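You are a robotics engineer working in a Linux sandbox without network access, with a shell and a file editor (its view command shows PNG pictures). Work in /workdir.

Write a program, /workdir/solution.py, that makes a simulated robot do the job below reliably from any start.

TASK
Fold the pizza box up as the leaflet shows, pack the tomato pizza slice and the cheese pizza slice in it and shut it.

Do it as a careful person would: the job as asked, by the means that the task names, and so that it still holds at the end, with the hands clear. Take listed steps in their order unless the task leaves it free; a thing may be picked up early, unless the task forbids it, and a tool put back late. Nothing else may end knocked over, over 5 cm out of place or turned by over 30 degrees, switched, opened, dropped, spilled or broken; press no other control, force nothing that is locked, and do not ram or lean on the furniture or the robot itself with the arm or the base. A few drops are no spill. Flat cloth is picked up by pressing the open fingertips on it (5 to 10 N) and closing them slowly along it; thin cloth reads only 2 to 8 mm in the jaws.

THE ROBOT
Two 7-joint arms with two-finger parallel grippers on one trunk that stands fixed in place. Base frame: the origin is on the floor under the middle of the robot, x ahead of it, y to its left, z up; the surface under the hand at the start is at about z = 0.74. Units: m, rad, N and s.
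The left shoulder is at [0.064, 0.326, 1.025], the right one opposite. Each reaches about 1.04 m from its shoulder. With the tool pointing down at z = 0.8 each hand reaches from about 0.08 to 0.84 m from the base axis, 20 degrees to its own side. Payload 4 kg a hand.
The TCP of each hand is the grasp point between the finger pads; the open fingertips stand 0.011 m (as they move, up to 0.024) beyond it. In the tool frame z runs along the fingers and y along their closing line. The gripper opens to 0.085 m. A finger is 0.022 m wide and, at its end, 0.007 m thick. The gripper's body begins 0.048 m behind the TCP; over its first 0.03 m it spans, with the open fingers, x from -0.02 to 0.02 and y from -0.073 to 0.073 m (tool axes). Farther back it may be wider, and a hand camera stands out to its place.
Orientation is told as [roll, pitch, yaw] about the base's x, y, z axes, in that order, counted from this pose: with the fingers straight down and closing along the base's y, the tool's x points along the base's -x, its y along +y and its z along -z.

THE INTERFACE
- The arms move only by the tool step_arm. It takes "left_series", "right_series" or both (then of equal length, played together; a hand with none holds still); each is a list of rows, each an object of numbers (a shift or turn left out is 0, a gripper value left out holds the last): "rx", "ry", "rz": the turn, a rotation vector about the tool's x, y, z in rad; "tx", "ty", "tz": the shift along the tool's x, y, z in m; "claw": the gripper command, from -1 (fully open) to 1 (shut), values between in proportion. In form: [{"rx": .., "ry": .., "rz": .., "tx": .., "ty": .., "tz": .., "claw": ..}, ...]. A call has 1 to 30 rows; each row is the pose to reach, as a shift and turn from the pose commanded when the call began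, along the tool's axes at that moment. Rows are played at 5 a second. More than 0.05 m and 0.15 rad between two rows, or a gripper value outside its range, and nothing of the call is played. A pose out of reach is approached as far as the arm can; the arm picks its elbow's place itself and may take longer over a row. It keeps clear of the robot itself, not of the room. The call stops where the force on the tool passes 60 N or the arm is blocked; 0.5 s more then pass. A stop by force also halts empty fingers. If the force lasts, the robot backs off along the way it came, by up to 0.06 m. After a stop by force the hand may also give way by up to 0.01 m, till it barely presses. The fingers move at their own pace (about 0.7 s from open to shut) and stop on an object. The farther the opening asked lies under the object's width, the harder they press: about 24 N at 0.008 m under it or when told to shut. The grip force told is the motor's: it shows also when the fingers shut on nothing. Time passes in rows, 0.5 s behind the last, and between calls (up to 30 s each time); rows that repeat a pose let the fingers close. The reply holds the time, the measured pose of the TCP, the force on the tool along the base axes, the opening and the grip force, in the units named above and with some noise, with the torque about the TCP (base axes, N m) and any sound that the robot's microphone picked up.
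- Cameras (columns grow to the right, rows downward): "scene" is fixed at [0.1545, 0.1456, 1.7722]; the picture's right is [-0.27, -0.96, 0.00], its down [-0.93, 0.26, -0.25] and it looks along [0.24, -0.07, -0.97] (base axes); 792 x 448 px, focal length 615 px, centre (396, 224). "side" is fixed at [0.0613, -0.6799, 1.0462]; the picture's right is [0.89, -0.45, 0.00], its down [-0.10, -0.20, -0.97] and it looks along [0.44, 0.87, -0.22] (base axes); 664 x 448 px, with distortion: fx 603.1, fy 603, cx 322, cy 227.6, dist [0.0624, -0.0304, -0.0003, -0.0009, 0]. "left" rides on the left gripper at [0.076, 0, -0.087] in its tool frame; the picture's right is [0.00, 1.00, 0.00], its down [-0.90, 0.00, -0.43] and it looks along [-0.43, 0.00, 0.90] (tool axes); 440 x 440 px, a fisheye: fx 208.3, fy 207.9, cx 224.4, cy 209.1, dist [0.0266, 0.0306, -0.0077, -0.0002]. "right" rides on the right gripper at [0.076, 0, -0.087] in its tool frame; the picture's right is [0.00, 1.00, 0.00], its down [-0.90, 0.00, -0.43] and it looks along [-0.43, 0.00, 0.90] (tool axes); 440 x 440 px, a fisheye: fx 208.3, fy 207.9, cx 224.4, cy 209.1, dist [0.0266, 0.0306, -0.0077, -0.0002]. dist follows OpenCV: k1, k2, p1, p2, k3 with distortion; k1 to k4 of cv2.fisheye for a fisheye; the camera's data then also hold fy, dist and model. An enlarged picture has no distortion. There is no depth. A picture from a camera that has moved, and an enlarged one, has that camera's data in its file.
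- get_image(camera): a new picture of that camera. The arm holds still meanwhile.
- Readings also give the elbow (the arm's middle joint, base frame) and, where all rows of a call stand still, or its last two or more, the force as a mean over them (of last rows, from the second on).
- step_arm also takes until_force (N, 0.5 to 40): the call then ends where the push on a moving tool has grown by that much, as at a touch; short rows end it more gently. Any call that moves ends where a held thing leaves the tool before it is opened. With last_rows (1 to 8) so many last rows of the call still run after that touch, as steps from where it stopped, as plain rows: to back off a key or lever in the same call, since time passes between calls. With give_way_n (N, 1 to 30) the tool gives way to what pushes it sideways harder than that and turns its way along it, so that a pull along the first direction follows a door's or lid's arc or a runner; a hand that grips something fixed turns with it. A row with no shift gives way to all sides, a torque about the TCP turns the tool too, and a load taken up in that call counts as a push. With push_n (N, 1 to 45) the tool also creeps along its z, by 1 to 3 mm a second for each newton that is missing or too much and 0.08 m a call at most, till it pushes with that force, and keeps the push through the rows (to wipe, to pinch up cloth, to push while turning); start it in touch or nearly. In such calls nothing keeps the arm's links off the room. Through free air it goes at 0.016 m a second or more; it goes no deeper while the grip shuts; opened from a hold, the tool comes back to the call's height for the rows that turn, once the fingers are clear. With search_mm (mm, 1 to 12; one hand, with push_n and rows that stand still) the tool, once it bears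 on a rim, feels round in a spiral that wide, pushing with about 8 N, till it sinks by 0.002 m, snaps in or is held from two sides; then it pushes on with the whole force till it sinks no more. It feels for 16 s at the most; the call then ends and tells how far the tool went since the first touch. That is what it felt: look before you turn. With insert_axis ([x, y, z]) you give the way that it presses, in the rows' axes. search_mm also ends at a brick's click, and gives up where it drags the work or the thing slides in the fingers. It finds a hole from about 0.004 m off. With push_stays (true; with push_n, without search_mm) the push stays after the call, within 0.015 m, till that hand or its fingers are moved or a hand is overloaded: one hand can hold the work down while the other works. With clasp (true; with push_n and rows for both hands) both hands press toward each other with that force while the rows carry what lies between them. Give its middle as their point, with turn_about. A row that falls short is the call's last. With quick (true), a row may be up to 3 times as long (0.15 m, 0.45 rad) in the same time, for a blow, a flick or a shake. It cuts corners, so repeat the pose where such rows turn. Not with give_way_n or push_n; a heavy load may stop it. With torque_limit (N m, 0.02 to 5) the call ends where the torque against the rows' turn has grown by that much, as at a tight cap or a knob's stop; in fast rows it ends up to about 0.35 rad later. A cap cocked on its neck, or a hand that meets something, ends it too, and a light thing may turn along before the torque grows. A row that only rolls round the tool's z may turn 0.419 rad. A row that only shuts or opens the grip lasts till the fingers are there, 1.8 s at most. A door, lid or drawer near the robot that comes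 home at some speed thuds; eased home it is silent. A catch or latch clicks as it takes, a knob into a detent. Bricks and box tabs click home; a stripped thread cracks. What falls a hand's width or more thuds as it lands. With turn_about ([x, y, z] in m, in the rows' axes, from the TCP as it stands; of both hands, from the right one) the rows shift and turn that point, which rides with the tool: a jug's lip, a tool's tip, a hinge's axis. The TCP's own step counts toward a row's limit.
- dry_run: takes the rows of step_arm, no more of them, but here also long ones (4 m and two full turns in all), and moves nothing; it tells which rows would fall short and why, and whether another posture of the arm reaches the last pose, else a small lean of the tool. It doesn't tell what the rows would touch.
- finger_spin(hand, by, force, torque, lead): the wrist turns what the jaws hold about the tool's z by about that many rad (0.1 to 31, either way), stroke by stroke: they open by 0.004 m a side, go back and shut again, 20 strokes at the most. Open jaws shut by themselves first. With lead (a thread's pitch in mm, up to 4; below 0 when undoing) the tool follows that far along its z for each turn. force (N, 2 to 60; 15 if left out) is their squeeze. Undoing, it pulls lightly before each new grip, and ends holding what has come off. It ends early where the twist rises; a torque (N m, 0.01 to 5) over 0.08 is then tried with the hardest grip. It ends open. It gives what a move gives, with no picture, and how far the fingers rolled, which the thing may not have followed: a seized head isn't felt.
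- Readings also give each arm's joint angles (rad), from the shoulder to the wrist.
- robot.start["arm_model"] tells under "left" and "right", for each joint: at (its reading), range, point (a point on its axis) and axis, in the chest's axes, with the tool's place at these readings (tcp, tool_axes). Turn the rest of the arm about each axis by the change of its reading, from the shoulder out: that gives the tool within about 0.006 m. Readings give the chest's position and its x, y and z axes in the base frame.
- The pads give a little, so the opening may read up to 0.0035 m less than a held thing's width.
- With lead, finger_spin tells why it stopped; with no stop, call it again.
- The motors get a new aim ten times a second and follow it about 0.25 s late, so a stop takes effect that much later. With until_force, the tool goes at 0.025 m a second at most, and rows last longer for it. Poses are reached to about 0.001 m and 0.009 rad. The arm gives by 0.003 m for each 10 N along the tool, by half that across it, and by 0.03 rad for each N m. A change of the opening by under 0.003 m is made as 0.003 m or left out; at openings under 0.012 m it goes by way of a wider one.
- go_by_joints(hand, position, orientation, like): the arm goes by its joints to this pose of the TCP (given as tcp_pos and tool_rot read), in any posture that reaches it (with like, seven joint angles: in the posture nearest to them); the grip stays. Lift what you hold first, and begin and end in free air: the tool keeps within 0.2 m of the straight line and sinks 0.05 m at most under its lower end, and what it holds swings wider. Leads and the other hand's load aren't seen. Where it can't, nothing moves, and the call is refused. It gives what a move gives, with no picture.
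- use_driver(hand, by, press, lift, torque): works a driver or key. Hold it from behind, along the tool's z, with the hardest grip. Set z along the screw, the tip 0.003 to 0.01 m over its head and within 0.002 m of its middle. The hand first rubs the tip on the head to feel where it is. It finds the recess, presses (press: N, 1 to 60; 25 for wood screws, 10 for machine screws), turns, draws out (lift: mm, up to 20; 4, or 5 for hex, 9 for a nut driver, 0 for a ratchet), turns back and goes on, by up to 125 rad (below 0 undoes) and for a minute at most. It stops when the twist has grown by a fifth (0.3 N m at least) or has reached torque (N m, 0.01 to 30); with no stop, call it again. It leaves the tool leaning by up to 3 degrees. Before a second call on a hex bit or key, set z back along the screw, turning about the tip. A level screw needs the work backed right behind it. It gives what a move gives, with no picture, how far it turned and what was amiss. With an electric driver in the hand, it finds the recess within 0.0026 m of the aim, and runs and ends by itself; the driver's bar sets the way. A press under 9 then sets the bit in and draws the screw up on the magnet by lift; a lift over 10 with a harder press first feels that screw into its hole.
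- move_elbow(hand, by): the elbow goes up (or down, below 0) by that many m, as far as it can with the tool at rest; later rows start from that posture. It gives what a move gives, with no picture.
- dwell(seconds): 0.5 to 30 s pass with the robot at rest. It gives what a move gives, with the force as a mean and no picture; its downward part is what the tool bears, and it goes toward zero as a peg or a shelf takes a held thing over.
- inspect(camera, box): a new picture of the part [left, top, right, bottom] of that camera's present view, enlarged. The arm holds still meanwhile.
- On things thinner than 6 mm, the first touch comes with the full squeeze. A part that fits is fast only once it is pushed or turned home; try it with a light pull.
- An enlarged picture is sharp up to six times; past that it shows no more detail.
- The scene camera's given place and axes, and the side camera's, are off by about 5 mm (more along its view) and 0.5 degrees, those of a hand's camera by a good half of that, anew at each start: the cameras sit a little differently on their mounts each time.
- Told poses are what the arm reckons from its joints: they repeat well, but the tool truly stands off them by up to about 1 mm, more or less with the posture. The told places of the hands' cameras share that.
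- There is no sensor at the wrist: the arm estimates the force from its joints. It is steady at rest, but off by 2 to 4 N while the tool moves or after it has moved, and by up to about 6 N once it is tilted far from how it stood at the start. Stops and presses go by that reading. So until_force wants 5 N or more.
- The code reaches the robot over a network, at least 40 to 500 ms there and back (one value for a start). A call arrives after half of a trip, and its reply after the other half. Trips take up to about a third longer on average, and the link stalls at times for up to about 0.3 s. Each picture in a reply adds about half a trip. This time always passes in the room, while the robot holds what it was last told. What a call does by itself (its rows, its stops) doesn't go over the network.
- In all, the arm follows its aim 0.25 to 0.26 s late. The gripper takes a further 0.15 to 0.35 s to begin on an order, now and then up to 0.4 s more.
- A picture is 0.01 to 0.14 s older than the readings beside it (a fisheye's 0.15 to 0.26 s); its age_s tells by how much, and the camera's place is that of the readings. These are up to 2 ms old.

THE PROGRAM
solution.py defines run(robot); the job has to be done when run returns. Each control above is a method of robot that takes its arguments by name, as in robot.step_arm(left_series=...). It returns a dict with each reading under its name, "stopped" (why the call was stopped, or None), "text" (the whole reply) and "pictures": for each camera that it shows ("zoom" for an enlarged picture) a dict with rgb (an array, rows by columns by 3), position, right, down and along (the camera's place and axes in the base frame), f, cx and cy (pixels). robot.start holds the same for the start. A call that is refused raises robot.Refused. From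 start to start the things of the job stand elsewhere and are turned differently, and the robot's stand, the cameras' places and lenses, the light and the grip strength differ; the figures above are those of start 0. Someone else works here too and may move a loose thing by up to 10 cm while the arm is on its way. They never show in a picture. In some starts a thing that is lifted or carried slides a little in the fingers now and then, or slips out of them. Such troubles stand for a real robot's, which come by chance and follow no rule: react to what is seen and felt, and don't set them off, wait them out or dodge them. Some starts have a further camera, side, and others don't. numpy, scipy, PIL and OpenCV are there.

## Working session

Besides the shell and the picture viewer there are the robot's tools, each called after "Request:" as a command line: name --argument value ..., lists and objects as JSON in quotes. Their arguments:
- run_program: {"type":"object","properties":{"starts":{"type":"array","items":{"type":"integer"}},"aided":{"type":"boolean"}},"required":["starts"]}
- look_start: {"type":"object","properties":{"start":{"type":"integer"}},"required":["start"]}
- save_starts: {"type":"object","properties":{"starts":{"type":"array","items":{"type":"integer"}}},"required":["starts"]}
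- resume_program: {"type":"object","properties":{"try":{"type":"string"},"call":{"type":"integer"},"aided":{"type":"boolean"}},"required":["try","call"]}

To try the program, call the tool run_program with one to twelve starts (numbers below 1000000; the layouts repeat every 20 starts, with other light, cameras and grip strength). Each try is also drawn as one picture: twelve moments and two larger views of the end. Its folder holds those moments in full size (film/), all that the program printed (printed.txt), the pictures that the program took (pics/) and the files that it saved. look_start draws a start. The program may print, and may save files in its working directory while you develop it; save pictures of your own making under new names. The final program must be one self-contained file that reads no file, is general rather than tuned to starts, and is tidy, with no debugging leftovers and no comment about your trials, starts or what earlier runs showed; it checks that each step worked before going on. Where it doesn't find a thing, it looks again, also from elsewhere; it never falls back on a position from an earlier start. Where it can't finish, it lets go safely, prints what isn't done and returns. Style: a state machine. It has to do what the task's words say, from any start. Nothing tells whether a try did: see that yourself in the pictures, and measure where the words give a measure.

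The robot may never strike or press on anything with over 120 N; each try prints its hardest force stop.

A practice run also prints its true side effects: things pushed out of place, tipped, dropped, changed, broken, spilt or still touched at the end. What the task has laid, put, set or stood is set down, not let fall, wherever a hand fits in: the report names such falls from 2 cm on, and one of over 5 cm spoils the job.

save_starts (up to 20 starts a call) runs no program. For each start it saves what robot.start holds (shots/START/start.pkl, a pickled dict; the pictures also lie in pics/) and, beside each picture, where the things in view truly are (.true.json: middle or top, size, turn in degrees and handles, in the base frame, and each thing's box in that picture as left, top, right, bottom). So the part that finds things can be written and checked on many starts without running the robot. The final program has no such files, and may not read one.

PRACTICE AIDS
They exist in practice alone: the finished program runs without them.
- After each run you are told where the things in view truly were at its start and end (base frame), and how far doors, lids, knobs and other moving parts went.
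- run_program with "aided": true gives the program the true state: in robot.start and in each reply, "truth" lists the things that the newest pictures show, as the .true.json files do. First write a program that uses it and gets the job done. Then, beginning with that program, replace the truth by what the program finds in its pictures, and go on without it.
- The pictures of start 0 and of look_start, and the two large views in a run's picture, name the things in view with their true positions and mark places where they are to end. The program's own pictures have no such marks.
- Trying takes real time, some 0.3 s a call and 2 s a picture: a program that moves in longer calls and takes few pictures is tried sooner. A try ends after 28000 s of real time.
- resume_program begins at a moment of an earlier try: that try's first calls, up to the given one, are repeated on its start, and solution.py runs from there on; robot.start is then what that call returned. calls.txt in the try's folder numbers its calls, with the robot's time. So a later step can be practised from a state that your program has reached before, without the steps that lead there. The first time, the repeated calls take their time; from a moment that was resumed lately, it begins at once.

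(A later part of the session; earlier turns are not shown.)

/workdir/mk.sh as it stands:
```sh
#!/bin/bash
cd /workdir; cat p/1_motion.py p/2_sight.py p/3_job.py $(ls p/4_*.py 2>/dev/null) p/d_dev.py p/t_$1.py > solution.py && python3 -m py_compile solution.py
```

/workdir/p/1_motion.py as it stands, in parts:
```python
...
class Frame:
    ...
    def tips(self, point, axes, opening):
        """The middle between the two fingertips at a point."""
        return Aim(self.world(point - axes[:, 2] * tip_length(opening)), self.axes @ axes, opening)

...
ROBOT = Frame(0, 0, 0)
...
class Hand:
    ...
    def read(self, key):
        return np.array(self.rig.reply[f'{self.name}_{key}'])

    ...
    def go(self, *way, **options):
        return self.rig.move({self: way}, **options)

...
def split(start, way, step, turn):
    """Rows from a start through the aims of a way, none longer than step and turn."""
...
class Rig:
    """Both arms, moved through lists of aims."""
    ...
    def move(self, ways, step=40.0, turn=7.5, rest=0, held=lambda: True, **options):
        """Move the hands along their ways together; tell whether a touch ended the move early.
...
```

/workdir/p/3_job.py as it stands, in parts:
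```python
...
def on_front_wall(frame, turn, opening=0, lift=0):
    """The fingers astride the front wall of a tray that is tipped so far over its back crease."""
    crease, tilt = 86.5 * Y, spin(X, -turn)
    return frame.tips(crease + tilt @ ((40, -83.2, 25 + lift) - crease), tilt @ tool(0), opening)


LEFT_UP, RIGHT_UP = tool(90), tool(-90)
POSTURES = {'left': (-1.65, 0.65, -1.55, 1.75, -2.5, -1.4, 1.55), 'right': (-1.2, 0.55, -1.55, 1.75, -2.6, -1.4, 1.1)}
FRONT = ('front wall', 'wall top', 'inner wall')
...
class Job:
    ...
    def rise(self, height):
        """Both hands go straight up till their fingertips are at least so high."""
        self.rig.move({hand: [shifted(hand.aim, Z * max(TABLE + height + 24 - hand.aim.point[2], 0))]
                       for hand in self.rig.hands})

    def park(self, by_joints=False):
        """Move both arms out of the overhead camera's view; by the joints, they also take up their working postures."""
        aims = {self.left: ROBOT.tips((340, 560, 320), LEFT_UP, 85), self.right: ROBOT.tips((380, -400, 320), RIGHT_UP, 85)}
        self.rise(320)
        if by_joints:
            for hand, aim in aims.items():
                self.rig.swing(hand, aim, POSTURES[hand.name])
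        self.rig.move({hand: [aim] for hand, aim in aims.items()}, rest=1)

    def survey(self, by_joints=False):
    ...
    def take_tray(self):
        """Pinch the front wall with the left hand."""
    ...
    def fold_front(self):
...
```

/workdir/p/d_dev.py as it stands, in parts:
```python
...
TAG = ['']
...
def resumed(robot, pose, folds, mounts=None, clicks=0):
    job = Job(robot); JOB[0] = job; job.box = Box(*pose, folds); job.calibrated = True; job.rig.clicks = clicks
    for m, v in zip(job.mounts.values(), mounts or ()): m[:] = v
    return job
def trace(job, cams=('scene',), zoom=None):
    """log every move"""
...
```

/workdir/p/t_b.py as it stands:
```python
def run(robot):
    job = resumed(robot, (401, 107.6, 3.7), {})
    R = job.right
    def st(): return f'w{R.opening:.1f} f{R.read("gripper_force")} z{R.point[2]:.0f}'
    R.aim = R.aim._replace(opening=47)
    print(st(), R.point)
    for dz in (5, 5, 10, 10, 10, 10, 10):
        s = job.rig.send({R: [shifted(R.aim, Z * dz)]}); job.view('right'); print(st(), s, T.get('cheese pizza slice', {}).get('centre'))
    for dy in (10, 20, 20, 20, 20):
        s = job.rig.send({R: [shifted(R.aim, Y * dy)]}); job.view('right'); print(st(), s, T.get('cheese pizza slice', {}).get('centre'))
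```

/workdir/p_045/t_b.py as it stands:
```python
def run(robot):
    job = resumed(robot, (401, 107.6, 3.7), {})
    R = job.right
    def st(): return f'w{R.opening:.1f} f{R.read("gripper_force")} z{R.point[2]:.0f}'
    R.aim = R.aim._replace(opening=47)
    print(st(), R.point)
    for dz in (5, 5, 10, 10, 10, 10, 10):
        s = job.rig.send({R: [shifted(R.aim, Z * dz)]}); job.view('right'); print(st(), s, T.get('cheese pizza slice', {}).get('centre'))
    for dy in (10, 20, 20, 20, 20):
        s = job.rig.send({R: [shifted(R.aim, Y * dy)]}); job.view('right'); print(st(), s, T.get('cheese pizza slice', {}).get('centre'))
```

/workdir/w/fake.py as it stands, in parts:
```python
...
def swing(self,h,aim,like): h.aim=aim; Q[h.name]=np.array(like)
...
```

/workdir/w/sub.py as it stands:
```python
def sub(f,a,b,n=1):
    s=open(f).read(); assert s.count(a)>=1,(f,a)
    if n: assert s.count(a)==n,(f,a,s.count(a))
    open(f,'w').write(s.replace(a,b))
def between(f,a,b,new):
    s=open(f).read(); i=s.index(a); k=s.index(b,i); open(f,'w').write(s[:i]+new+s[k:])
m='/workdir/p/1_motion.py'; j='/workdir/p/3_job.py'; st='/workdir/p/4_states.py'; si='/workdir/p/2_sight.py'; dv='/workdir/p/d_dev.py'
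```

```bash
cd /workdir; tail -32 runs/051_start28/calls.txt | cut -c1-200; for s in 20 24 26 27 28 30 31; do echo == $s; grep  "FRONT\b\|lift right" runs/045_start$s/printed.txt | tail -5 | cut -c1-220; done
```

```text
185 416.1 s get_image
186 416.2 s get_image
187 421.0 s step_arm
188 422.6 s step_arm
189 423.4 s step_arm
190 424.2 s step_arm
191 426.6 s step_arm
192 426.7 s get_image
193 426.9 s get_image
194 429.4 s step_arm
195 431.0 s step_arm
196 431.8 s step_arm
197 432.6 s step_arm
198 434.8 s step_arm
199 434.9 s get_image
200 435.1 s get_image
201 437.6 s step_arm
202 439.2 s step_arm
203 440.2 s step_arm
204 441.0 s step_arm
205 443.4 s step_arm
206 443.5 s get_image
207 443.7 s get_image
208 446.2 s step_arm
209 447.8 s step_arm
210 448.7 s step_arm
211 449.5 s step_arm
212 451.7 s step_arm
213 451.8 s get_image
214 452.0 s get_image
215 454.0 s step_arm
216 454.8 s step_arm
== 20
   lift right [-0.3  0.6  0.3] F[-1. -2.  1.] wedge [-8.7  0.4  1.3] F[-11.  -1.   2.] 36: [-7.1 -0.  -1.8] F[-8. -3.  0.] 48: [-5.7 -0.  -0.8] F[-7. -2.  1.] box [ 3.4 -0.5] nS=19
   lift right [-0.4 -0.7 -0.1] F[ 0. -3. -0.] wedge [  0.2 -10.9   0.6] F[  2. -19.   8.] 36: [ 0.2 -9.7  1.1] F[  1. -17.  10.] box [-0.2  0.8] in=9
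   heard FRONT click, click
[492s] FRONT 0.94 at [393.8 176.7 -13. ] err [-0.2 -0.3  0. ] | true fw=89 top=90 in=89 fS=89 fFE=90 fBE=88 nS=89 nFE=90 nBE=87 | off top=-25 in=-34 clicks 2
   lift right [ 0.2 -1.1  1.4] F[-1. -2.  0.] wedge [-11.6  -0.1   0.8] F[-14.  -6.   4.] 36: [-9.9 -0.5 -3.2] F[-10.  -4.  -2.] 48: [ 0.2 -0.7  0.8] F[-2. -2.  1.] box [ 3.1 12.6] top=87 nW=10
== 24
   lift right [ 0.4  0.4 -0.8] F[ 2. -1. -2.] wedge [-8.9  1.8  1.1] F[-13.  -2.   4.] 36: [-7.3  0.8 -2.2] F[-9. -2. -0.] 48: [-7.   0.8 -1.5] F[-8. -1.  1.] box [4.6 0.1] nS=15
   lift right [-0.2  0.7  1. ] F[-0.  1.  2.] wedge [  0.4 -11.2   0.9] F[  0. -16.   5.] 36: [ 0.5 -8.8  2.9] F[ -0. -12.   7.] box [0.3 0.4] in=10
   heard FRONT click, click
[418s] FRONT 0.89 at [440.4 160.3  11.4] err [-0.6 -0.7  0.4] | true fw=89 top=95 in=84 fS=90 fFE=90 fBE=88 nS=90 nFE=90 nBE=88 | off top=-4 in=6 clicks 2
   lift right [-0.3 -0.7  0.6] F[ 3. -1. -1.] wedge [-11.9   0.4   1.1] F[-12.  -1.   4.] 36: [-10.4   0.   -3. ] F[-9. -2. -2.] 48: [-9.8  0.  -1.4] F[-9. -2. -0.] box [ 3.6 12.7] nW=14
== 26
   lift right [-0.5  0.7 -0.1] F[ 2.  1. -1.] wedge [-7.7  1.4  1.3] F[-9. -1.  5.] 36: [-6.3  1.1 -2.6] F[-7.  2.  0.] 48: [-5.6  1.1 -1.5] F[-6.  2.  1.] box [5.2 0.1] nS=18
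   lift right [-0.3 -0.2 -0.3] F[ 1. -0. -1.] wedge [  1.  -11.    0.8] F[ -1. -15.   6.] 36: [ 1.5 -9.1  2.1] F[ -1. -12.   8.] box [0.7 1.3] in=10
   heard FRONT click, click
[520s] FRONT 0.94 at [425.6 174.9  -0.3] err [-0.4 -1.1 -0.3] | true fw=89 top=89 in=90 fS=89 fFE=90 fBE=86 nS=89 nFE=90 nBE=88 | off  clicks 2
   lift right [-0.7 -0.7  0.3] F[-0.  2.  0.] wedge [-11.5   0.6   1.3] F[-11.  -1.   3.] 36: [-10.3  -0.5  -3.3] F[-10.   1.  -2.] 48: [-9.2 -0.2 -1.1] F[-9.  2.  0.] box [ 3.7 12.1] top=86 in=93 nW=13
== 27
   lift right [ 0.1  0.1 -0.1] F[-1.  2. -0.] wedge [  0.7 -11.8   0. ] F[ -2. -15.   3.] 36: [ 0.6 -7.6  3.4] F[ -3. -15.   9.] box [0.9 0.4] in=13
   STOP FRONT stopped in row 10 (right hand): the held thing left the tool; the commanded pose is now the measured one
   heard FRONT click, click
   STOP FRONT stopped in row 9 (right hand): the held thing left the tool; the commanded pose is now the measured one
[496s] FRONT 0.90 at [420.6 128.5   5.1] err [-0.4  0.5  0.1] | true fw=89 top=93 in=86 fS=90 fFE=90 fBE=88 nS=90 nFE=90 nBE=87 | off top=-30 in=-31 clicks 2
== 28
   STOP FRONT stopped in row 9 (right hand): the held thing left the tool; the commanded pose is now the measured one
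   heard FRONT click, click
[557s] FRONT 0.96 at [455.5 206.8   1.1] err [-0.5 -0.2  0.1] | true fw=89 top=87 in=92 fS=89 fFE=90 fBE=84 nS=89 nFE=90 nBE=88 | off top=5 clicks 2
   lift right [-1.4  1.5  1.3] F[-0.  1.  1.] wedge [-11.5   1.6   1. ] F[-13.  -4.   5.] 36: [-1.1  0.9  0.7] F[1. 1. 1.] 48: [-0.9  1.2  1.1] F[-1.  1.  0.] box [ 0.3 11.7] top=85 in=94 nW=4
   lift right [-0.8  1.2  0.8] F[-1.  1.  1.] wedge [-11.2   1.5   1.1] F[-12.  -3.   4.] 36: [-10.    1.7  -1. ] F[-11.  -0.   0.] 48: [-8.   2.1 -0. ] F[-9. -1.  2.] box [ 0.3 12.7] top=85 in=94 nW=19
== 30
   lift right [-0.1 -0.   0.5] F[-1.  1.  2.] wedge [-9.1  1.5  2.1] F[-12.  -0.   8.] 36: [-8.1  0.9 -2.4] F[-9. -0. -1.] 48: [-7.4  0.8 -1.1] F[-10.  -1.   1.] box [ 4.1 -0.5] nS=14
   lift right [-0.1  0.1 -0.5] F[1. 2. 1.] wedge [  0.5 -11.9   1.1] F[ -3. -17.  10.] 36: [ 0.5 -9.9  2.3] F[ -1. -15.   9.] box [-0.1  0.1] in=11
   heard FRONT click, click
[472s] FRONT 0.97 at [425.7 163.4  -1.8] err [-0.3  0.4  0.2] | true fw=89 top=89 in=90 fS=89 fFE=90 fBE=87 nS=89 nFE=90 nBE=89 | off top=-25 in=-35 clicks 2
   lift right [-0.4 -0.6  0.5] F[-1.  2.  1.] wedge [-11.3   0.3   1.7] F[-12.   1.   6.] 36: [-10.8  -0.1  -2.9] F[-11.   1.  -0.] 48: [-9.8 -0.  -0.9] F[-11.   0.   1.] box [ 2.2 11.2] top=84 nW=14
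== 31
   lift right [-0.3  0.9  0. ] F[ 2.  1. -1.] wedge [  0.6 -10.7   0.9] F[ -1. -15.   6.] 36: [ 0.7 -9.3  1.6] F[ -1. -15.   8.] box [-0.4  0.9] in=10
   STOP FRONT stopped in row 4 (right hand): the held thing left the tool; the commanded pose is now the measured one
   heard FRONT click, click
[448s] FRONT 1.00 at [423.9 156.5   3. ] err [ 0.9  0.5 -0. ] | true fw=89 top=89 in=90 fS=89 fFE=90 fBE=88 nS=89 nFE=90 nBE=87 | off  clicks 2
   lift right [-0.9  0.9  0.8] F[1. 1. 0.] wedge [-12.5   1.8   1.3] F[-12.  -3.   2.] 36: [-11.6   1.6  -1.4] F[-10.   1.  -2.] 48: [-10.    1.6   0.2] F[-12.  -2.   1.] box [ 0.8 12.3] top=86 in=93 nW=16
```

```bash
cd /workdir; diff p_045/1_motion.py p/1_motion.py; diff p_045/3_job.py p/3_job.py | sed -n '95,150p'; diff p_045/d_dev.py p/d_dev.py | head -50; ls runs/051_start33 runs/051_start33/film; awk '$2>330 && $2<432' runs/051_start33/calls.txt | tr '\n' ';'
```

```text
7c7
< from collections import namedtuple
---
> from collections import Counter, namedtuple
>         if hand.go(on_front_wall(self.box, turn, 35), until_force=12):
>             raise Trouble('the fingers missed the front wall')
>         hand.grip(0)
> 
>     def holds_tray(self):
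>         return self.left.opening > 5
> 
>     def tip_tray(self, start, end):
>         turns = np.linspace(start, end, int(abs(end - start) / 6) + 2)[1:]
>         self.left.go(*[on_front_wall(self.box, turn) for turn in turns], rest=2, held=self.holds_tray)
> 
>     def leave_tray(self):
>         self.left.grip(35)
>         self.left.go(on_front_wall(self.box, 0, 35, 75), self.box.tips((40, 60, 200), tool(45), 35))
> 
>     def slide_tray(self, way):
>         """Set the tray flat if it has reared up, and slide it along a way."""
>         self.take_tray()
>         self.tip_tray(self.box.folds['base'], 0)
>         self.left.go(*[on_front_wall(box, 0) for box in way], step=15, turn=3, rest=1, held=self.holds_tray)
>         self.box = way[-1]
>         self.leave_tray()
> 
178c224
<         if self.box.folds[name] < 25:
---
>         if self.box.folds[name] < 15:
190a237,240
>         # A pressing arm also pushes away from the robot, so the holding hand draws back against a push that way.
>         brace = self.box.axes @ X * min(out[0], 0) * 10
>         if brace.any():
>             self.left.go(shifted(self.left.aim, brace), step=4)
192a243
>             free = hand.read('wrist_force')
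194,195c245,248
<             hand.go(*[finger((width - 13.5) * cos(turn), (width - 3) * sin(turn) - 2) for turn in range(4, angle + 1, 4)],
<                     *onward, rest=2)
---
>             felt = (hand.read('wrist_force') - free) @ self.box.axes @ out
>             reach = width - 14.5 * np.clip(17 / max(felt, 1), 1, 1.4)
>             hand.go(finger(reach, -1.8), *[finger((reach + 1) * cos(turn), (width - 3) * sin(turn) - 2)
>                                            for turn in range(4, angle + 1, 4)], *onward, rest=2)
198,200c251,256
<             if pushed_back > 3:
<                 return
<         raise Trouble('the edge of a panel did not come off the table')
---
>             if pushed_back > 1.8:
>                 break
>         else:
>             raise Trouble('the edge of a panel did not come off the table')
>         if brace.any():
>             self.left.go(shifted(self.left.aim, -brace), step=4)
312,338c368,374
<         """Take the tray by its front wall, slide it to where the lid has room and tip it over its back crease."""
<         hand, grasp, crease = self.left, np.array([40, -83.2, 18]), 86.5 * Y
8c8
< SHORT = dict(zip(NAMES[1:], 'fw top in bw lid flap fS fFE fBE fW nS nFE nBE nW'.split()))
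---
> SHORT = dict(zip(NAMES, 'base fw top in bw lid flap fS fFE fBE fW nS nFE nBE nW'.split()))
62a63
>     elif box.folds['base'] and share < .6: print(f'   (tipped {share:.2f})')
70,71c71,72
<         room = Room(job.overhead, job.box); best = room.best_place(TRAY_WORK, tray_awkwardness)
<         print('   best', best, room.cost(best, TRAY_WORK, tray_awkwardness), 'now', room.cost(job.box.pose, TRAY_WORK, tray_awkwardness))
---
>         best = job.room.best_place(*job.needs())
>         print('   best', best, f'{job.room.cost(best, *job.needs()):.1f} now {job.room.cost(job.box.pose, *job.needs()):.1f}')
114,127c115,125
< def lift_edge(self, hand, finger, width, out, angle, *onward):
<     for _ in range(3):
<         g = lambda: f'{(hand.give @ self.box.axes)} F{(hand.read("wrist_force") @ self.box.axes).round()}'
<         hand.go(finger(width + 6, 8)); s = g()
<         hand.go(finger(width + 5, -1.8), finger(width - 14.5, -1.8), step=4); s += ' wedge ' + g()
<         arc = [finger((width - 13.5) * cos(turn), (width - 3) * sin(turn) - 2) for turn in range(4, angle + 1, 4)]
<         hand.go(*arc[:9], *onward, rest=2); s += ' 36: ' + g()
<         pushed_back = hand.give @ self.box.axes @ out
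<         if arc[9:]: hand.go(*arc[9:], rest=2); s += ' 48: ' + g()
<         hand.go(finger(width + 6, width * sin(angle) + 2))
<         self.view('scene'); t = truth_box(self.box)
<         print('   lift', hand.name, s, 'box', self.box.local(t.origin)[:2], show({n: v for n, v in t.folds.items() if abs(v - self.box.folds[n]) > 2.5 and 'ear' not in n.split()}))
<         if pushed_back > 3: return
<     raise Trouble('the edge of a panel did not come off the table')
---
> def lift_edge(self, hand, *a):
>     go = hand.go; log = []
>     def logged(*w, **k):
>         r = go(*w, **k)
>         if k: log.append(f'{(hand.give @ self.box.axes @ a[2]):.1f}/{(hand.read("wrist_force") @ self.box.axes @ a[2]):.0f}N')
>         return r
>     hand.go = logged
>     try: _lift(self, hand, *a)
>     finally:
>         del hand.go; self.view('scene'); t = truth_box(self.box)
>         print('   lift', hand.name, *log, 'box', self.box.local(t.origin)[:2], show({n: v for n, v in t.folds.items() if abs(v - self.box.folds[n]) > 2.5 and 'ear' not in n.split()}))
129,133d126
< _drag = Job.drag_blank
< def drag(self):
<     room = Room(self.overhead, self.box); a = self.box.pose; b = room.best_place(TRAY_WORK, tray_awkwardness); _drag(self)
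<     print('   drag asked', b - a, 'got', self.box.pose - a)
< Job.drag_blank = drag
runs/051_start33:
calls.txt
film
film.png
pics
printed.txt
solution.py
views.jsonl

runs/051_start33/film:
00_0s.png
01_32s.png
02_64s.png
03_86s.png
04_112s.png
05_154s.png
06_209s.png
07_262s.png
08_329s.png
09_399s.png
10_536s.png
11_605s.png
144 330.4 s step_arm;145 333.2 s step_arm;146 334.3 s step_arm;147 335.7 s step_arm;148 336.9 s step_arm;149 337.0 s get_image;150 337.2 s get_image;151 341.6 s step_arm;152 342.9 s step_arm;153 343.0 s get_image;154 346.3 s step_arm;155 348.1 s step_arm;156 348.9 s step_arm;157 350.7 s step_arm;158 351.7 s step_arm;159 353.9 s step_arm;160 357.3 s step_arm;161 358.3 s step_arm;162 358.4 s get_image;163 361.1 s step_arm;164 367.7 s step_arm;165 368.7 s step_arm;166 371.7 s step_arm;167 378.3 s step_arm;168 379.9 s step_arm;169 382.5 s step_arm;170 384.4 s step_arm;171 385.6 s step_arm;172 386.4 s step_arm;173 387.8 s step_arm;174 389.4 s step_arm;175 391.0 s step_arm;176 392.6 s step_arm;177 395.2 s step_arm;178 396.4 s step_arm;179 399.1 s step_arm;180 400.7 s step_arm;181 402.9 s step_arm;182 403.7 s step_arm;183 404.7 s step_arm;184 406.9 s step_arm;185 409.7 s step_arm;186 412.3 s step_arm;187 413.3 s step_arm;188 414.1 s step_arm;189 415.6 s step_arm;190 416.8 s step_arm;191 419.6 s step_arm;192 421.6 s step_arm;193 423.4 s step_arm;194 425.1 s step_arm;195 429.3 s step_arm;196 429.4 s get_image;197 429.6 s get_image;
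```

```bash
cd /workdir; cat > w/res.py <<'EOF'
"""python3 w/res.py RUN TAG [nth] -> prints the call after that look and the resumed(...) line"""
import sys, json, re
run, tag = sys.argv[1], sys.argv[2]; nth = int(sys.argv[3]) if len(sys.argv) > 3 else 0
txt = open(f'/workdir/runs/{run}/printed.txt').read()
mounts = [[float(v) for v in g.split()] for g in re.findall(r'\[([^\]]*)\]', re.findall(r'mounts (.*)', txt)[-1])]
m = re.findall(r'\[(\d+)s\] ' + tag + r' [\d.]+ at \[([^\]]*)\].*\| true (.*)\| off.*clicks (\d+)', txt)[nth]
t = int(m[0]); pose = [float(v) for v in m[1].split()]
names = dict(zip('base fw top in bw lid flap fS fFE fBE fW nS nFE nBE nW'.split(), ['base', 'front wall', 'wall top', 'inner wall', 'back wall', 'lid', 'flap', 'far side', 'far front ear', 'far back ear', 'far wing', 'near side', 'near front ear', 'near back ear', 'near wing']))
folds = {names[k]: float(v) for k, v in (p.split('=') for p in m[2].split()) if abs(float(v)) > 3}
calls = [l.split() for l in open(f'/workdir/runs/{run}/calls.txt')]
call = [c for c in calls if c[0].isdigit() and float(c[1]) < t + 1.0 and c[3] == 'get_image'][-1]
print('# call', call)
print(f'    job = resumed(robot, {pose}, {folds}, {mounts}, {m[3]})')
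EOF
python3 w/res.py 051_start28 PLACE -1; python3 w/res.py 051_start27 BACK_EARS;  python3 w/res.py 051_start33 BACK_EARS
(echo 'def run(robot):'; python3 w/res.py 051_start28 PLACE -1; cat <<'EOF'
    print(robot.start['left_joint angles'])
    _s = Rig.call
    def c(self, name, **a):
        r = _s(self, name, **a); print(name, self.reply['left_joint angles'], self.reply['left_tcp_pos'], self.reply['left_tool_rot'], self.reply['text'][:200].replace('\n', ' ')); return r
    Rig.call = c
    print([(j['range']) for j in robot.start.get('arm_model', {}).get('left', {}).get('joints', [])])
    job.take_tray()
EOF
) > p/t_b.py; ./mk.sh b
```

```text
# call ['186', '416.2', 's', 'get_image']
    job = resumed(robot, [460.1, 129.9, 5.7], {'front wall': 89.0, 'wall top': 88.0, 'inner wall': 91.0, 'far side': 89.0, 'far front ear': 90.0, 'far back ear': 87.0, 'near side': 90.0, 'near front ear': 90.0, 'near back ear': 88.0}, [[1.5, -0.1, -3.2, -0.1, 0.1, 0.0, 0.2, -0.8, 0.0], [0.6, -0.2, -3.6, 0.3, 0.2, -0.2, -0.1, 0.9, 0.0], [-1.0, 1.4, -0.1, -0.5, -0.1, 0.3, -0.0, -0.0, -0.0]], 2)
# call ['174', '395.9', 's', 'get_image']
    job = resumed(robot, [419.0, 129.0, 5.5], {'far side': 89.0, 'far front ear': 87.0, 'far back ear': 88.0, 'near side': 89.0, 'near front ear': 88.0, 'near back ear': 88.0}, [[1.0, 1.3, -4.0, -0.2, 0.1, 0.3, -0.9, 0.4, 0.0], [0.6, 2.2, -5.8, 0.0, -0.2, 0.1, 1.0, -0.4, 0.1], [-1.3, 1.8, 4.9, -0.1, -0.1, 0.0, -0.0, 0.0, -0.0]], 0)
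# call ['150', '337.2', 's', 'get_image']
    job = resumed(robot, [433.9, 240.2, 7.1], {'far side': 89.0, 'far front ear': 87.0, 'far back ear': 87.0, 'near side': 88.0, 'near front ear': 88.0, 'near back ear': 87.0}, [[0.2, 0.8, -3.0, -0.2, 0.2, -0.2, 0.7, -0.0, 0.0], [3.3, -0.6, 5.5, -0.4, 0.5, -0.3, -0.7, 0.0, -0.0], [-0.7, -0.6, -1.7, 0.2, -0.1, -0.0, -0.0, 0.0, 0.0]], 0)
```

Request:
resume_program --try "051_start28" --call 186 --aided true

```text
start 28: the program crashed; ended at 419 s after 1 calls; force stops 0; side effects: none; picture: runs/052_start28/film.png
truly, at the start (base frame, m): pizza box middle [0.469, 0.232, 0.741], turned 5.0 degrees; tomato pizza slice middle [0.363, -0.082, 0.757], turned -21.0 degrees; pizza box inside top [0.468, 0.233, 0.743], turned 5.0 degrees; cheese pizza slice middle [0.445, -0.113, 0.757], turned -21.0 degrees; clear pane middle [0.473, -0.25, 0.794], turned 0.0 degrees; pizza box back wall middle [0.459, 0.342, 0.741], turned to -0.0 degrees (shut 90.0, open 0.0); pizza box lid middle [0.449, 0.447, 0.741], turned to -0.0 degrees (shut 90.0, open 0.0); pizza box right back ear middle [0.564, 0.351, 0.741], turned to 0.0 degrees (shut 90.0, open 0.0); pizza box right lid wing middle [0.544, 0.459, 0.741], turned to 0.0 degrees (shut 90.0, open 0.0); pizza box left lid wing middle [0.354, 0.442, 0.741], turned to 0.0 degrees (shut 90.0, open 0.0); pizza box left back ear middle [0.354, 0.332, 0.741], turned to 0.0 degrees (shut 90.0, open 0.0); pizza board middle [0.404, -0.098, 0.744], turned -111.0 degrees; pane holder middle [0.473, -0.28, 0.752], turned 0.0 degrees; pizza box lid flap middle [0.44, 0.548, 0.741], turned to 0.0 degrees (shut 90.0, open 0.0); yellow sign middle [0.473, -0.31, 0.765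], turned 0.0 degrees; pizza box right side middle [0.574, 0.241, 0.741], turned to 0.0 degrees (shut 90.0, open 0.0)
truly, at the end (base frame, m): pizza box middle [0.46, 0.13, 0.742], turned 6.0 degrees; tomato pizza slice middle [0.363, -0.082, 0.757], turned -21.0 degrees; pizza box inside top [0.46, 0.132, 0.743], turned 6.0 degrees; cheese pizza slice middle [0.445, -0.113, 0.757], turned -21.0 degrees; pizza box wall top middle [0.469, 0.047, 0.79], turned to 87.9 degrees (shut 90.0, open 0.0); pizza box front wall middle [0.469, 0.044, 0.766], turned to 89.4 degrees (shut 90.0, open 0.0); pizza box inner wall middle [0.468, 0.051, 0.766], turned to 91.3 degrees (shut 90.0, open 0.0); pizza box right front ear middle [0.521, 0.052, 0.766], turned to 89.6 degrees (shut 90.0, open 0.0); pizza box left front ear middle [0.417, 0.042, 0.765], turned to 89.6 degrees (shut 90.0, open 0.0); pizza box right side middle [0.542, 0.138, 0.766], turned to 89.3 degrees (shut 90.0, open 0.0); pizza box right back ear middle [0.506, 0.22, 0.766], turned to 87.2 degrees (shut 90.0, open 0.0); pizza box left side middle [0.379, 0.122, 0.766], turned to 90.1 degrees (shut 90.0, open 0.0); pizza box left back ear middle [0.398, 0.209, 0.765], turned to 87.5 degrees (shut 90.0, open 0.0); pizza box back wall middle [0.449, 0.24, 0.742], turned to -0.0 degrees (shut 90.0, open 0.0); pizza board middle [0.404, -0.098, 0.744], turned -111.0 degrees; leaflet middle [0.773, 0.182, 0.873], turned -95.0 degrees
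truly, parts that move: pizza box back wall turns from 90 (shut) to 0 (open) degrees: -0 at the start, -1.5 to 0.3 on the way, -0 at the end; pizza box lid turns from 90 (shut) to 0 (open) degrees: -0 at the start, -0.2 to 0.1 on the way, 0 at the end; pizza box right back ear turns from 90 (shut) to 0 (open) degrees: 0 at the start, -28.4 to 147.1 on the way, 87.2 at the end; pizza box right lid wing turns from 90 (shut) to 0 (open) degrees: 0 at the start, 0 to 0 on the way, 0 at the end; pizza box left lid wing turns from 90 (shut) to 0 (open) degrees: 0 at the start, 0 to 0 on the way, 0 at the end; pizza box left back ear turns from 90 (shut) to 0 (open) degrees: 0 at the start, -44.5 to 147.7 on the way, 87.5 at the end; pizza box lid flap turns from 90 (shut) to 0 (open) degrees: 0 at the start, 0 to 0 on the way, 0 at the end; pizza box right side turns from 90 (shut) to 0 (open) degrees: 0 at the start, 0 to 146.9 on the way, 89.3 at the end
[2.498, -0.866, 1.56, 1.82, -2.262, -1.422, 0.342]
[]
step_arm [2.834, -1.051, 1.492, 1.567, -2.101, -1.625, 1.164] [0.4881, 0.1206, 0.9572] [0.01, -0.016, -2.466] time: 418.7 left_tcp_pos: [0.4881, 0.1206, 0.9572] left_tool_rot: [0.01, -0.016, -2.466] left_wrist_force: [1.6, 8.3, -0.7] left_ft_torque: [-0.74, 0.09, -0.15] left_opening: 0.0354 left_gripper_force
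Traceback (most recent call last):
  File "solution.py", line 1350, in run
    job.take_tray()
    ~~~~~~~~~~~~~^^
  File "solution.py", line 777, in take_tray
    hand.go(on_front_wall(self.box, turn, 35, 175))
    ~~~~~~~^^^^^^^^^^^^^^^^^^^^^^^^^^^^^^^^^^^^^^^^
  File "solution.py", line 128, in go
    return self.rig.move({self: way}, **options)
           ~~~~~~~~~~~~~^^^^^^^^^^^^^^^^^^^^^^^^
  File "solution.py", line 198, in move
    stopped = self.send({hand: aims[:30] for hand, aims in rows.items()}, **options)
  File "solution.py", line 1263, in send
    stopped = _send(self, rows, **options)
  File "solution.py", line 184, in send
    raise Trouble(f'the {short[0].name} hand fell short of its pose')
<run_path>.Trouble: the left hand fell short of its pose
```

```bash
cd /workdir; cat > /tmp/e.py <<'EOF'
exec(open('/workdir/w/sub.py').read())
sub(j, """        aims = {self.left: ROBOT.tips((340, 560, 320), LEFT_UP, 85), self.right: ROBOT.tips((380, -400, 320), RIGHT_UP, 85)}
        self.rise(320)
        if by_joints:
            for hand, aim in aims.items():
                self.rig.swing(hand, aim, POSTURES[hand.name])
        self.rig.move({hand: [aim] for hand, aim in aims.items()}, rest=1)
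""", """        self.rise(320)
        if by_joints:
            for hand in self.rig.hands:
                self.rig.swing(hand, PARKED[hand.name], POSTURES[hand.name])
        self.rig.move({hand: [PARKED[hand.name]] for hand in self.rig.hands}, rest=1)
""")
sub(j, "POSTURES = {", "PARKED = {'left': ROBOT.tips((340, 560, 320), LEFT_UP, 85), 'right': ROBOT.tips((380, -400, 320), RIGHT_UP, 85)}\nPOSTURES = {")
sub(j, """        hand.go(on_front_wall(self.box, turn, 35, 175))
""", """        self.right.go(PARKED['right'])
        hand.go(on_front_wall(self.box, turn, 35, 175))
""")
EOF
python3 /tmp/e.py
(echo 'def run(robot):'; python3 w/res.py 051_start27 BACK_EARS; cat <<'EOF'
    trace(job, ('scene', 'side') if 'side' in robot.start['pictures'] else ('scene',))
    job.fold_front()
EOF
) > p/t_b.py; ./mk.sh b; cat w/fake.py | head -70
```

```text
# offline dry run of solution.py's motions: gripper-gripper clearance and reach
import sys,pickle
src=open('/workdir/solution.py').read(); exec(src)
from dev import survey
import lay
ns2={}; exec(open('/workdir/w/lib.py').read(),ns2)
S=pickle.load(open('/workdir/shots/1/start.pkl','rb'))
K={n:ns2['Kin'](S['arm_model'][n],np.array(S['chest position']),S['chest axes']) for n in('left','right')}
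Q={}; worst={}
class R: start=S
def fsend(self,rows,**o):
    for i in range(len(next(iter(rows.values())))):
        for h,a in rows.items():
            h.aim=a[i]
            if h.name in Q and IK:
                Q[h.name],e=K[h.name].ik(a[i].point/1000,a[i].axes,Q[h.name],n=25,margin=.02)
                if e>.002: worst[TAG[0]+' IK '+h.name]=min(worst.get(TAG[0]+' IK '+h.name,(0,)),(-round(e*1000),job.box.local(a[i].point).round().tolist(),Q[h.name].round(2).tolist()))
        if np.linalg.norm(self.left.aim.point-self.right.aim.point)<300 and not IK:
            g=gap(self.left.aim,self.right.aim)
            worst[TAG[0]]=min(worst.get(TAG[0],(1e9,)),(round(g),job.box.local(self.left.aim.point).round().tolist(),job.box.local(self.right.aim.point).round().tolist()))
Rig.send=fsend; Rig.call=lambda *a,**k:None
def swing(self,h,aim,like): h.aim=aim; Q[h.name]=np.array(like)
Rig.swing=swing
Hand.give=property(lambda s:np.zeros(3))
def lift(self,hand,finger,width,out,*on):
    try: _lift(self,hand,finger,width,out,*on)
    except Trouble: pass
_lift=Job.lift_edge; Job.lift_edge=lift; Job.press=_press; Job.glance=lambda *a:None
Job.open_ears=lambda *a:['near','far']; Job.packed=lambda s:[]
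_read=Hand.read; Hand.read=lambda s,k: 3 if k=='gripper_force' else _read(s,k)
Job.grasp_slice=_grasp
IK=len(sys.argv)>2
for s in eval(sys.argv[1]):
    F,sc,Ls,Rs=survey(s); job=Job(R); worst.clear(); Q.clear()
    job.view=lambda c:View(sc,np.zeros(9))
    TAG[0]='survey'; job.survey(True); b=job.box; job.survey=lambda **k:job.park(); fit=lambda *a,**k:(b,1); job.calibrate(); exec(src[src.index('def fit('):src.index('def measure(')])
    def st(tag,f,*a): TAG[0]=tag; f(*a); job.hover()
    st('drag',job.drag_blank)
    for side in ('far', 'near'): st(side + ' side', job.fold_side, side)
    for end in ('front', 'back'): st(end + ' ears', job.fold_ears, end)
    st('front', job.fold_front); st('back', job.fold_back)
    for name in ('far wing', 'near wing', 'flap'): st(name, job.fold_lid_panel, name)
    for k in ('tomato','cheese'):
        e=lay.things(s)[k+' pizza slice']; fr=Frame(*np.array(e['centre'][:2])*1000,(e['yaw']+110)%180-110)
        job.find_slice=lambda n:(job.park(),fr)[1]; loose_slices=lambda *a:[Slice(fr,1,0)]
        st(k,job.pack_slice)
    st('shut',job.shut)
    for k,v in worst.items():
        if not IK or 'IK' in k: print(s,k,v)
```

Request:
resume_program --try "051_start27" --call 174 --aided true

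```text
start 27: the program ran to its end; ended at 493 s after 74 calls; force stops 0; side effects: none; picture: runs/053_start27/film.png
truly, at the start (base frame, m): pizza box middle [0.386, 0.113, 0.741], turned 19.0 degrees; tomato pizza slice middle [0.545, -0.185, 0.757], turned -156.0 degrees; pizza box inside top [0.385, 0.115, 0.743], turned 19.0 degrees; cheese pizza slice middle [0.465, -0.221, 0.757], turned -156.0 degrees; leaflet middle [0.718, 0.197, 0.873], turned -76.0 degrees; clear pane middle [0.423, -0.35, 0.794], turned 0.0 degrees; pizza box right side middle [0.485, 0.148, 0.741], turned to 0.0 degrees (shut 90.0, open 0.0); pizza box right back ear middle [0.449, 0.252, 0.741], turned to 0.0 degrees (shut 90.0, open 0.0); pizza box right front ear middle [0.522, 0.041, 0.741], turned to -0.0 degrees (shut 90.0, open 0.0); pizza box back wall middle [0.349, 0.218, 0.741], turned to -0.0 degrees (shut 90.0, open 0.0); pizza board middle [0.505, -0.203, 0.744], turned 114.0 degrees; yellow sign middle [0.423, -0.41, 0.765], turned 0.0 degrees; pane holder middle [0.423, -0.38, 0.752], turned 0.0 degrees; pizza box front wall middle [0.422, 0.008, 0.741], turned to -0.0 degrees (shut 90.0, open 0.0); pizza box right lid wing middle [0.404, 0.352, 0.741], turned to 0.0 degrees (shut 90.0, open 0.0); pizza box wall top middle [0.431, -0.018, 0.741], turned to 0.0 degrees (shut 90.0, open 0.0)
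truly, at the end (base frame, m): pizza box middle [0.42, 0.129, 0.742], turned 6.0 degrees; tomato pizza slice middle [0.545, -0.185, 0.757], turned -156.0 degrees; pizza box inside top [0.42, 0.131, 0.743], turned 6.0 degrees; cheese pizza slice middle [0.465, -0.221, 0.757], turned -156.0 degrees; pizza box left front ear middle [0.376, 0.041, 0.765], turned to 89.6 degrees (shut 90.0, open 0.0); pizza box wall top middle [0.428, 0.046, 0.79], turned to 87.7 degrees (shut 90.0, open 0.0); pizza box right back ear middle [0.466, 0.218, 0.766], turned to 88.3 degrees (shut 90.0, open 0.0); pizza box front wall middle [0.428, 0.043, 0.766], turned to 89.4 degrees (shut 90.0, open 0.0); pizza box inner wall middle [0.428, 0.05, 0.766], turned to 91.4 degrees (shut 90.0, open 0.0); pizza box left back ear middle [0.357, 0.207, 0.765], turned to 88.1 degrees (shut 90.0, open 0.0); pizza box back wall middle [0.409, 0.239, 0.742], turned to -0.0 degrees (shut 90.0, open 0.0); pizza box right side middle [0.501, 0.137, 0.766], turned to 89.5 degrees (shut 90.0, open 0.0); pizza box left side middle [0.339, 0.121, 0.766], turned to 90.3 degrees (shut 90.0, open 0.0); pizza box right front ear middle [0.48, 0.051, 0.766], turned to 89.6 degrees (shut 90.0, open 0.0); pizza box lid middle [0.398, 0.344, 0.741], turned to 0.0 degrees (shut 90.0, open 0.0); pizza box right lid wing middle [0.493, 0.357, 0.742], turned to 0.2 degrees (shut 90.0, open 0.0)
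truly, parts that move: pizza box right side turns from 90 (shut) to 0 (open) degrees: 0 at the start, 0 to 148.8 on the way, 89.5 at the end; pizza box right back ear turns from 90 (shut) to 0 (open) degrees: 0 at the start, -36.7 to 148.5 on the way, 88.3 at the end; pizza box right front ear turns from 90 (shut) to 0 (open) degrees: -0 at the start, -36.8 to 145.8 on the way, 89.6 at the end; pizza box back wall turns from 90 (shut) to 0 (open) degrees: -0 at the start, -1.6 to 0.5 on the way, -0 at the end; pizza box front wall turns from 90 (shut) to 0 (open) degrees: -0 at the start, -0.1 to 90.6 on the way, 89.4 at the end; pizza box right lid wing turns from 90 (shut) to 0 (open) degrees: 0 at the start, 0 to 0.2 on the way, 0.2 at the end; pizza box wall top turns from 90 (shut) to 0 (open) degrees: 0 at the start, 0 to 88.7 on the way, 87.7 at the end; pizza box lid flap turns from 90 (shut) to 0 (open) degrees: 0 at the start, 0 to 0.3 on the way, 0.3 at the end
 [ 0.9 -1.1] fw=90 top=46 in=125 fFE=90
462s L [ 55.5 -81.4  79.4] w0 g[ 0.5 -0.6 -0.6] F[ 0. -1. -1.] r [-30.  -81.3   6.5] w14 g[0.  0.4 1.5] F[-2. -0. -1.] | [0.1 1. ] fw=90 top=48 in=124 fFE=90
464s L [ 55.7 -81.3  57.3] w0 g[ 0.6 -0.4  1.3] F[-1.  0.  5.] r [-29.9 -81.5   6.4] w14 g[0.1 0.2 1.4] F[-2. -0. -1.] | [0. 0.] fw=90 top=49 in=124 fFE=90
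467s L [ 55.9 -80.1  54.9] w0 g[ 0.7 -4.  19. ] F[-5.  0. 35.] r [-29.8 -81.8   6. ] w13 g[ 0.2 -0.   1. ] F[-0. -1. -3.] | [0.1 1. ] fw=90 top=70 in=106 fFE=90
469s l [ 56.2 -80.1  54.6] w0 g[ 1.  -3.9 18.7] F[-5.  0. 34.] R [-29.8 -83.3   6. ] w9 g[-0.  -0.2  1.4] F[-3.  0. -1.] | [1.1 0.9] fw=90 top=72 in=108 fFE=90
470s L [ 56.7 -80.3  54.2] w0 g[ 1.3 -4.2 24.3] F[-7.  2. 44.] r [-29.6 -83.7   5.7] w9 g[ 0.2 -0.6  1.1] F[-2. -0. -2.] | [1.1 0.9] fw=90 top=76 in=104 fFE=90
473s L [ 55.8 -80.4 100.1] w0 g[ 0.7 -0.5  0.1] F[ 0. -0. -2.] r [-29.5 -83.9   5.6] w9 g[ 0.2 -0.7  1. ] F[-1. -1. -2.] | [1.1 0.9] fw=90 top=77 in=103 fFE=90
476s l [ 55.7 -80.3  99.8] w0 g[ 0.6 -0.4 -0.2] F[ 0. -0. -2.] R [-29.4 -82.7   7.2] w30 g[0.4 0.3 1.1] F[-1.  0. -2.] | [ 1.  -0.1] fw=90 top=70 in=109 fFE=90
479s l [ 55.7 -80.3  99.8] w0 g[ 0.6 -0.4 -0.2] F[ 0. -0. -2.] R [ -29.5 -124.8  116.4] w50 g[0.4 0.1 1.3] F[-0.  2. -2.] | [ 1.  -0.1] fw=90 top=70 in=109 fFE=90
480s l [ 55.6 -80.4  99.8] w0 g[ 0.5 -0.5 -0.2] F[ 0. -0. -2.] R [ -99.3 -150.6  130.8] w50 g[ 0.6 -0.7  0.7] F[-1. -0. -2.] | [ 1.  -0.1] fw=90 top=70 in=109 fFE=90
482s L [ 55.8 -80.4 100.8] w0 g[ 0.7 -0.5  0. ] F[ 1. -0. -2.] r [ -99.5 -150.6  130.8] w50 g[ 0.5 -0.7  0.7] F[-0. -1. -2.] | [ 1.  -0.1] fw=90 top=70 in=109 fFE=90
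483s L [  0.6 -81.8  79.9] w0 g[ 0.5  0.1 -0.1] F[ 1. -1. -1.] r [ -99.6 -150.6  130.8] w50 g[ 0.4 -0.6  0.7] F[-0. -0. -2.] | [ 1.  -0.1] fw=90 top=70 in=109 fFE=90
485s L [  0.8 -82.1  55.6] w0 g[ 0.7 -0.1 -0.4] F[ 0. -1.  0.] r [ -99.5 -150.6  130.9] w50 g[ 0.5 -0.7  0.8] F[-0. -0. -2.] | [ 1.  -0.1] fw=90 top=70 in=109 fFE=90
   heard  click, click
488s L [  1.7 -83.7  50.8] w0 g[ 1.5 -3.6 17.8] F[-3.  3. 34.] r [ -99.9 -150.6  131.1] w50 g[ 0.1 -0.6  1. ] F[-0.  0. -2.] | [ 1.  -0.1] fw=90 top=89 in=92 fFE=90
491s L [  1.1 -82.2 100.2] w0 g[ 1.  -0.3  0.2] F[-0. -0. -3.] r [ -99.5 -150.6  130.9] w50 g[ 0.5 -0.7  0.8] F[-0.  0. -2.] | [ 1.  -0.1] fw=89 top=88 in=91 fFE=90
493s L [ 30.  100.4 160.1] w0 g[-0.1  0.4  0.1] F[ 0. -1. -0.] r [ -99.4 -150.5  131. ] w50 g[ 0.5 -0.6  0.9] F[-0.  0. -2.] | [ 1.  -0.1] fw=89 top=88 in=91 fFE=90
```

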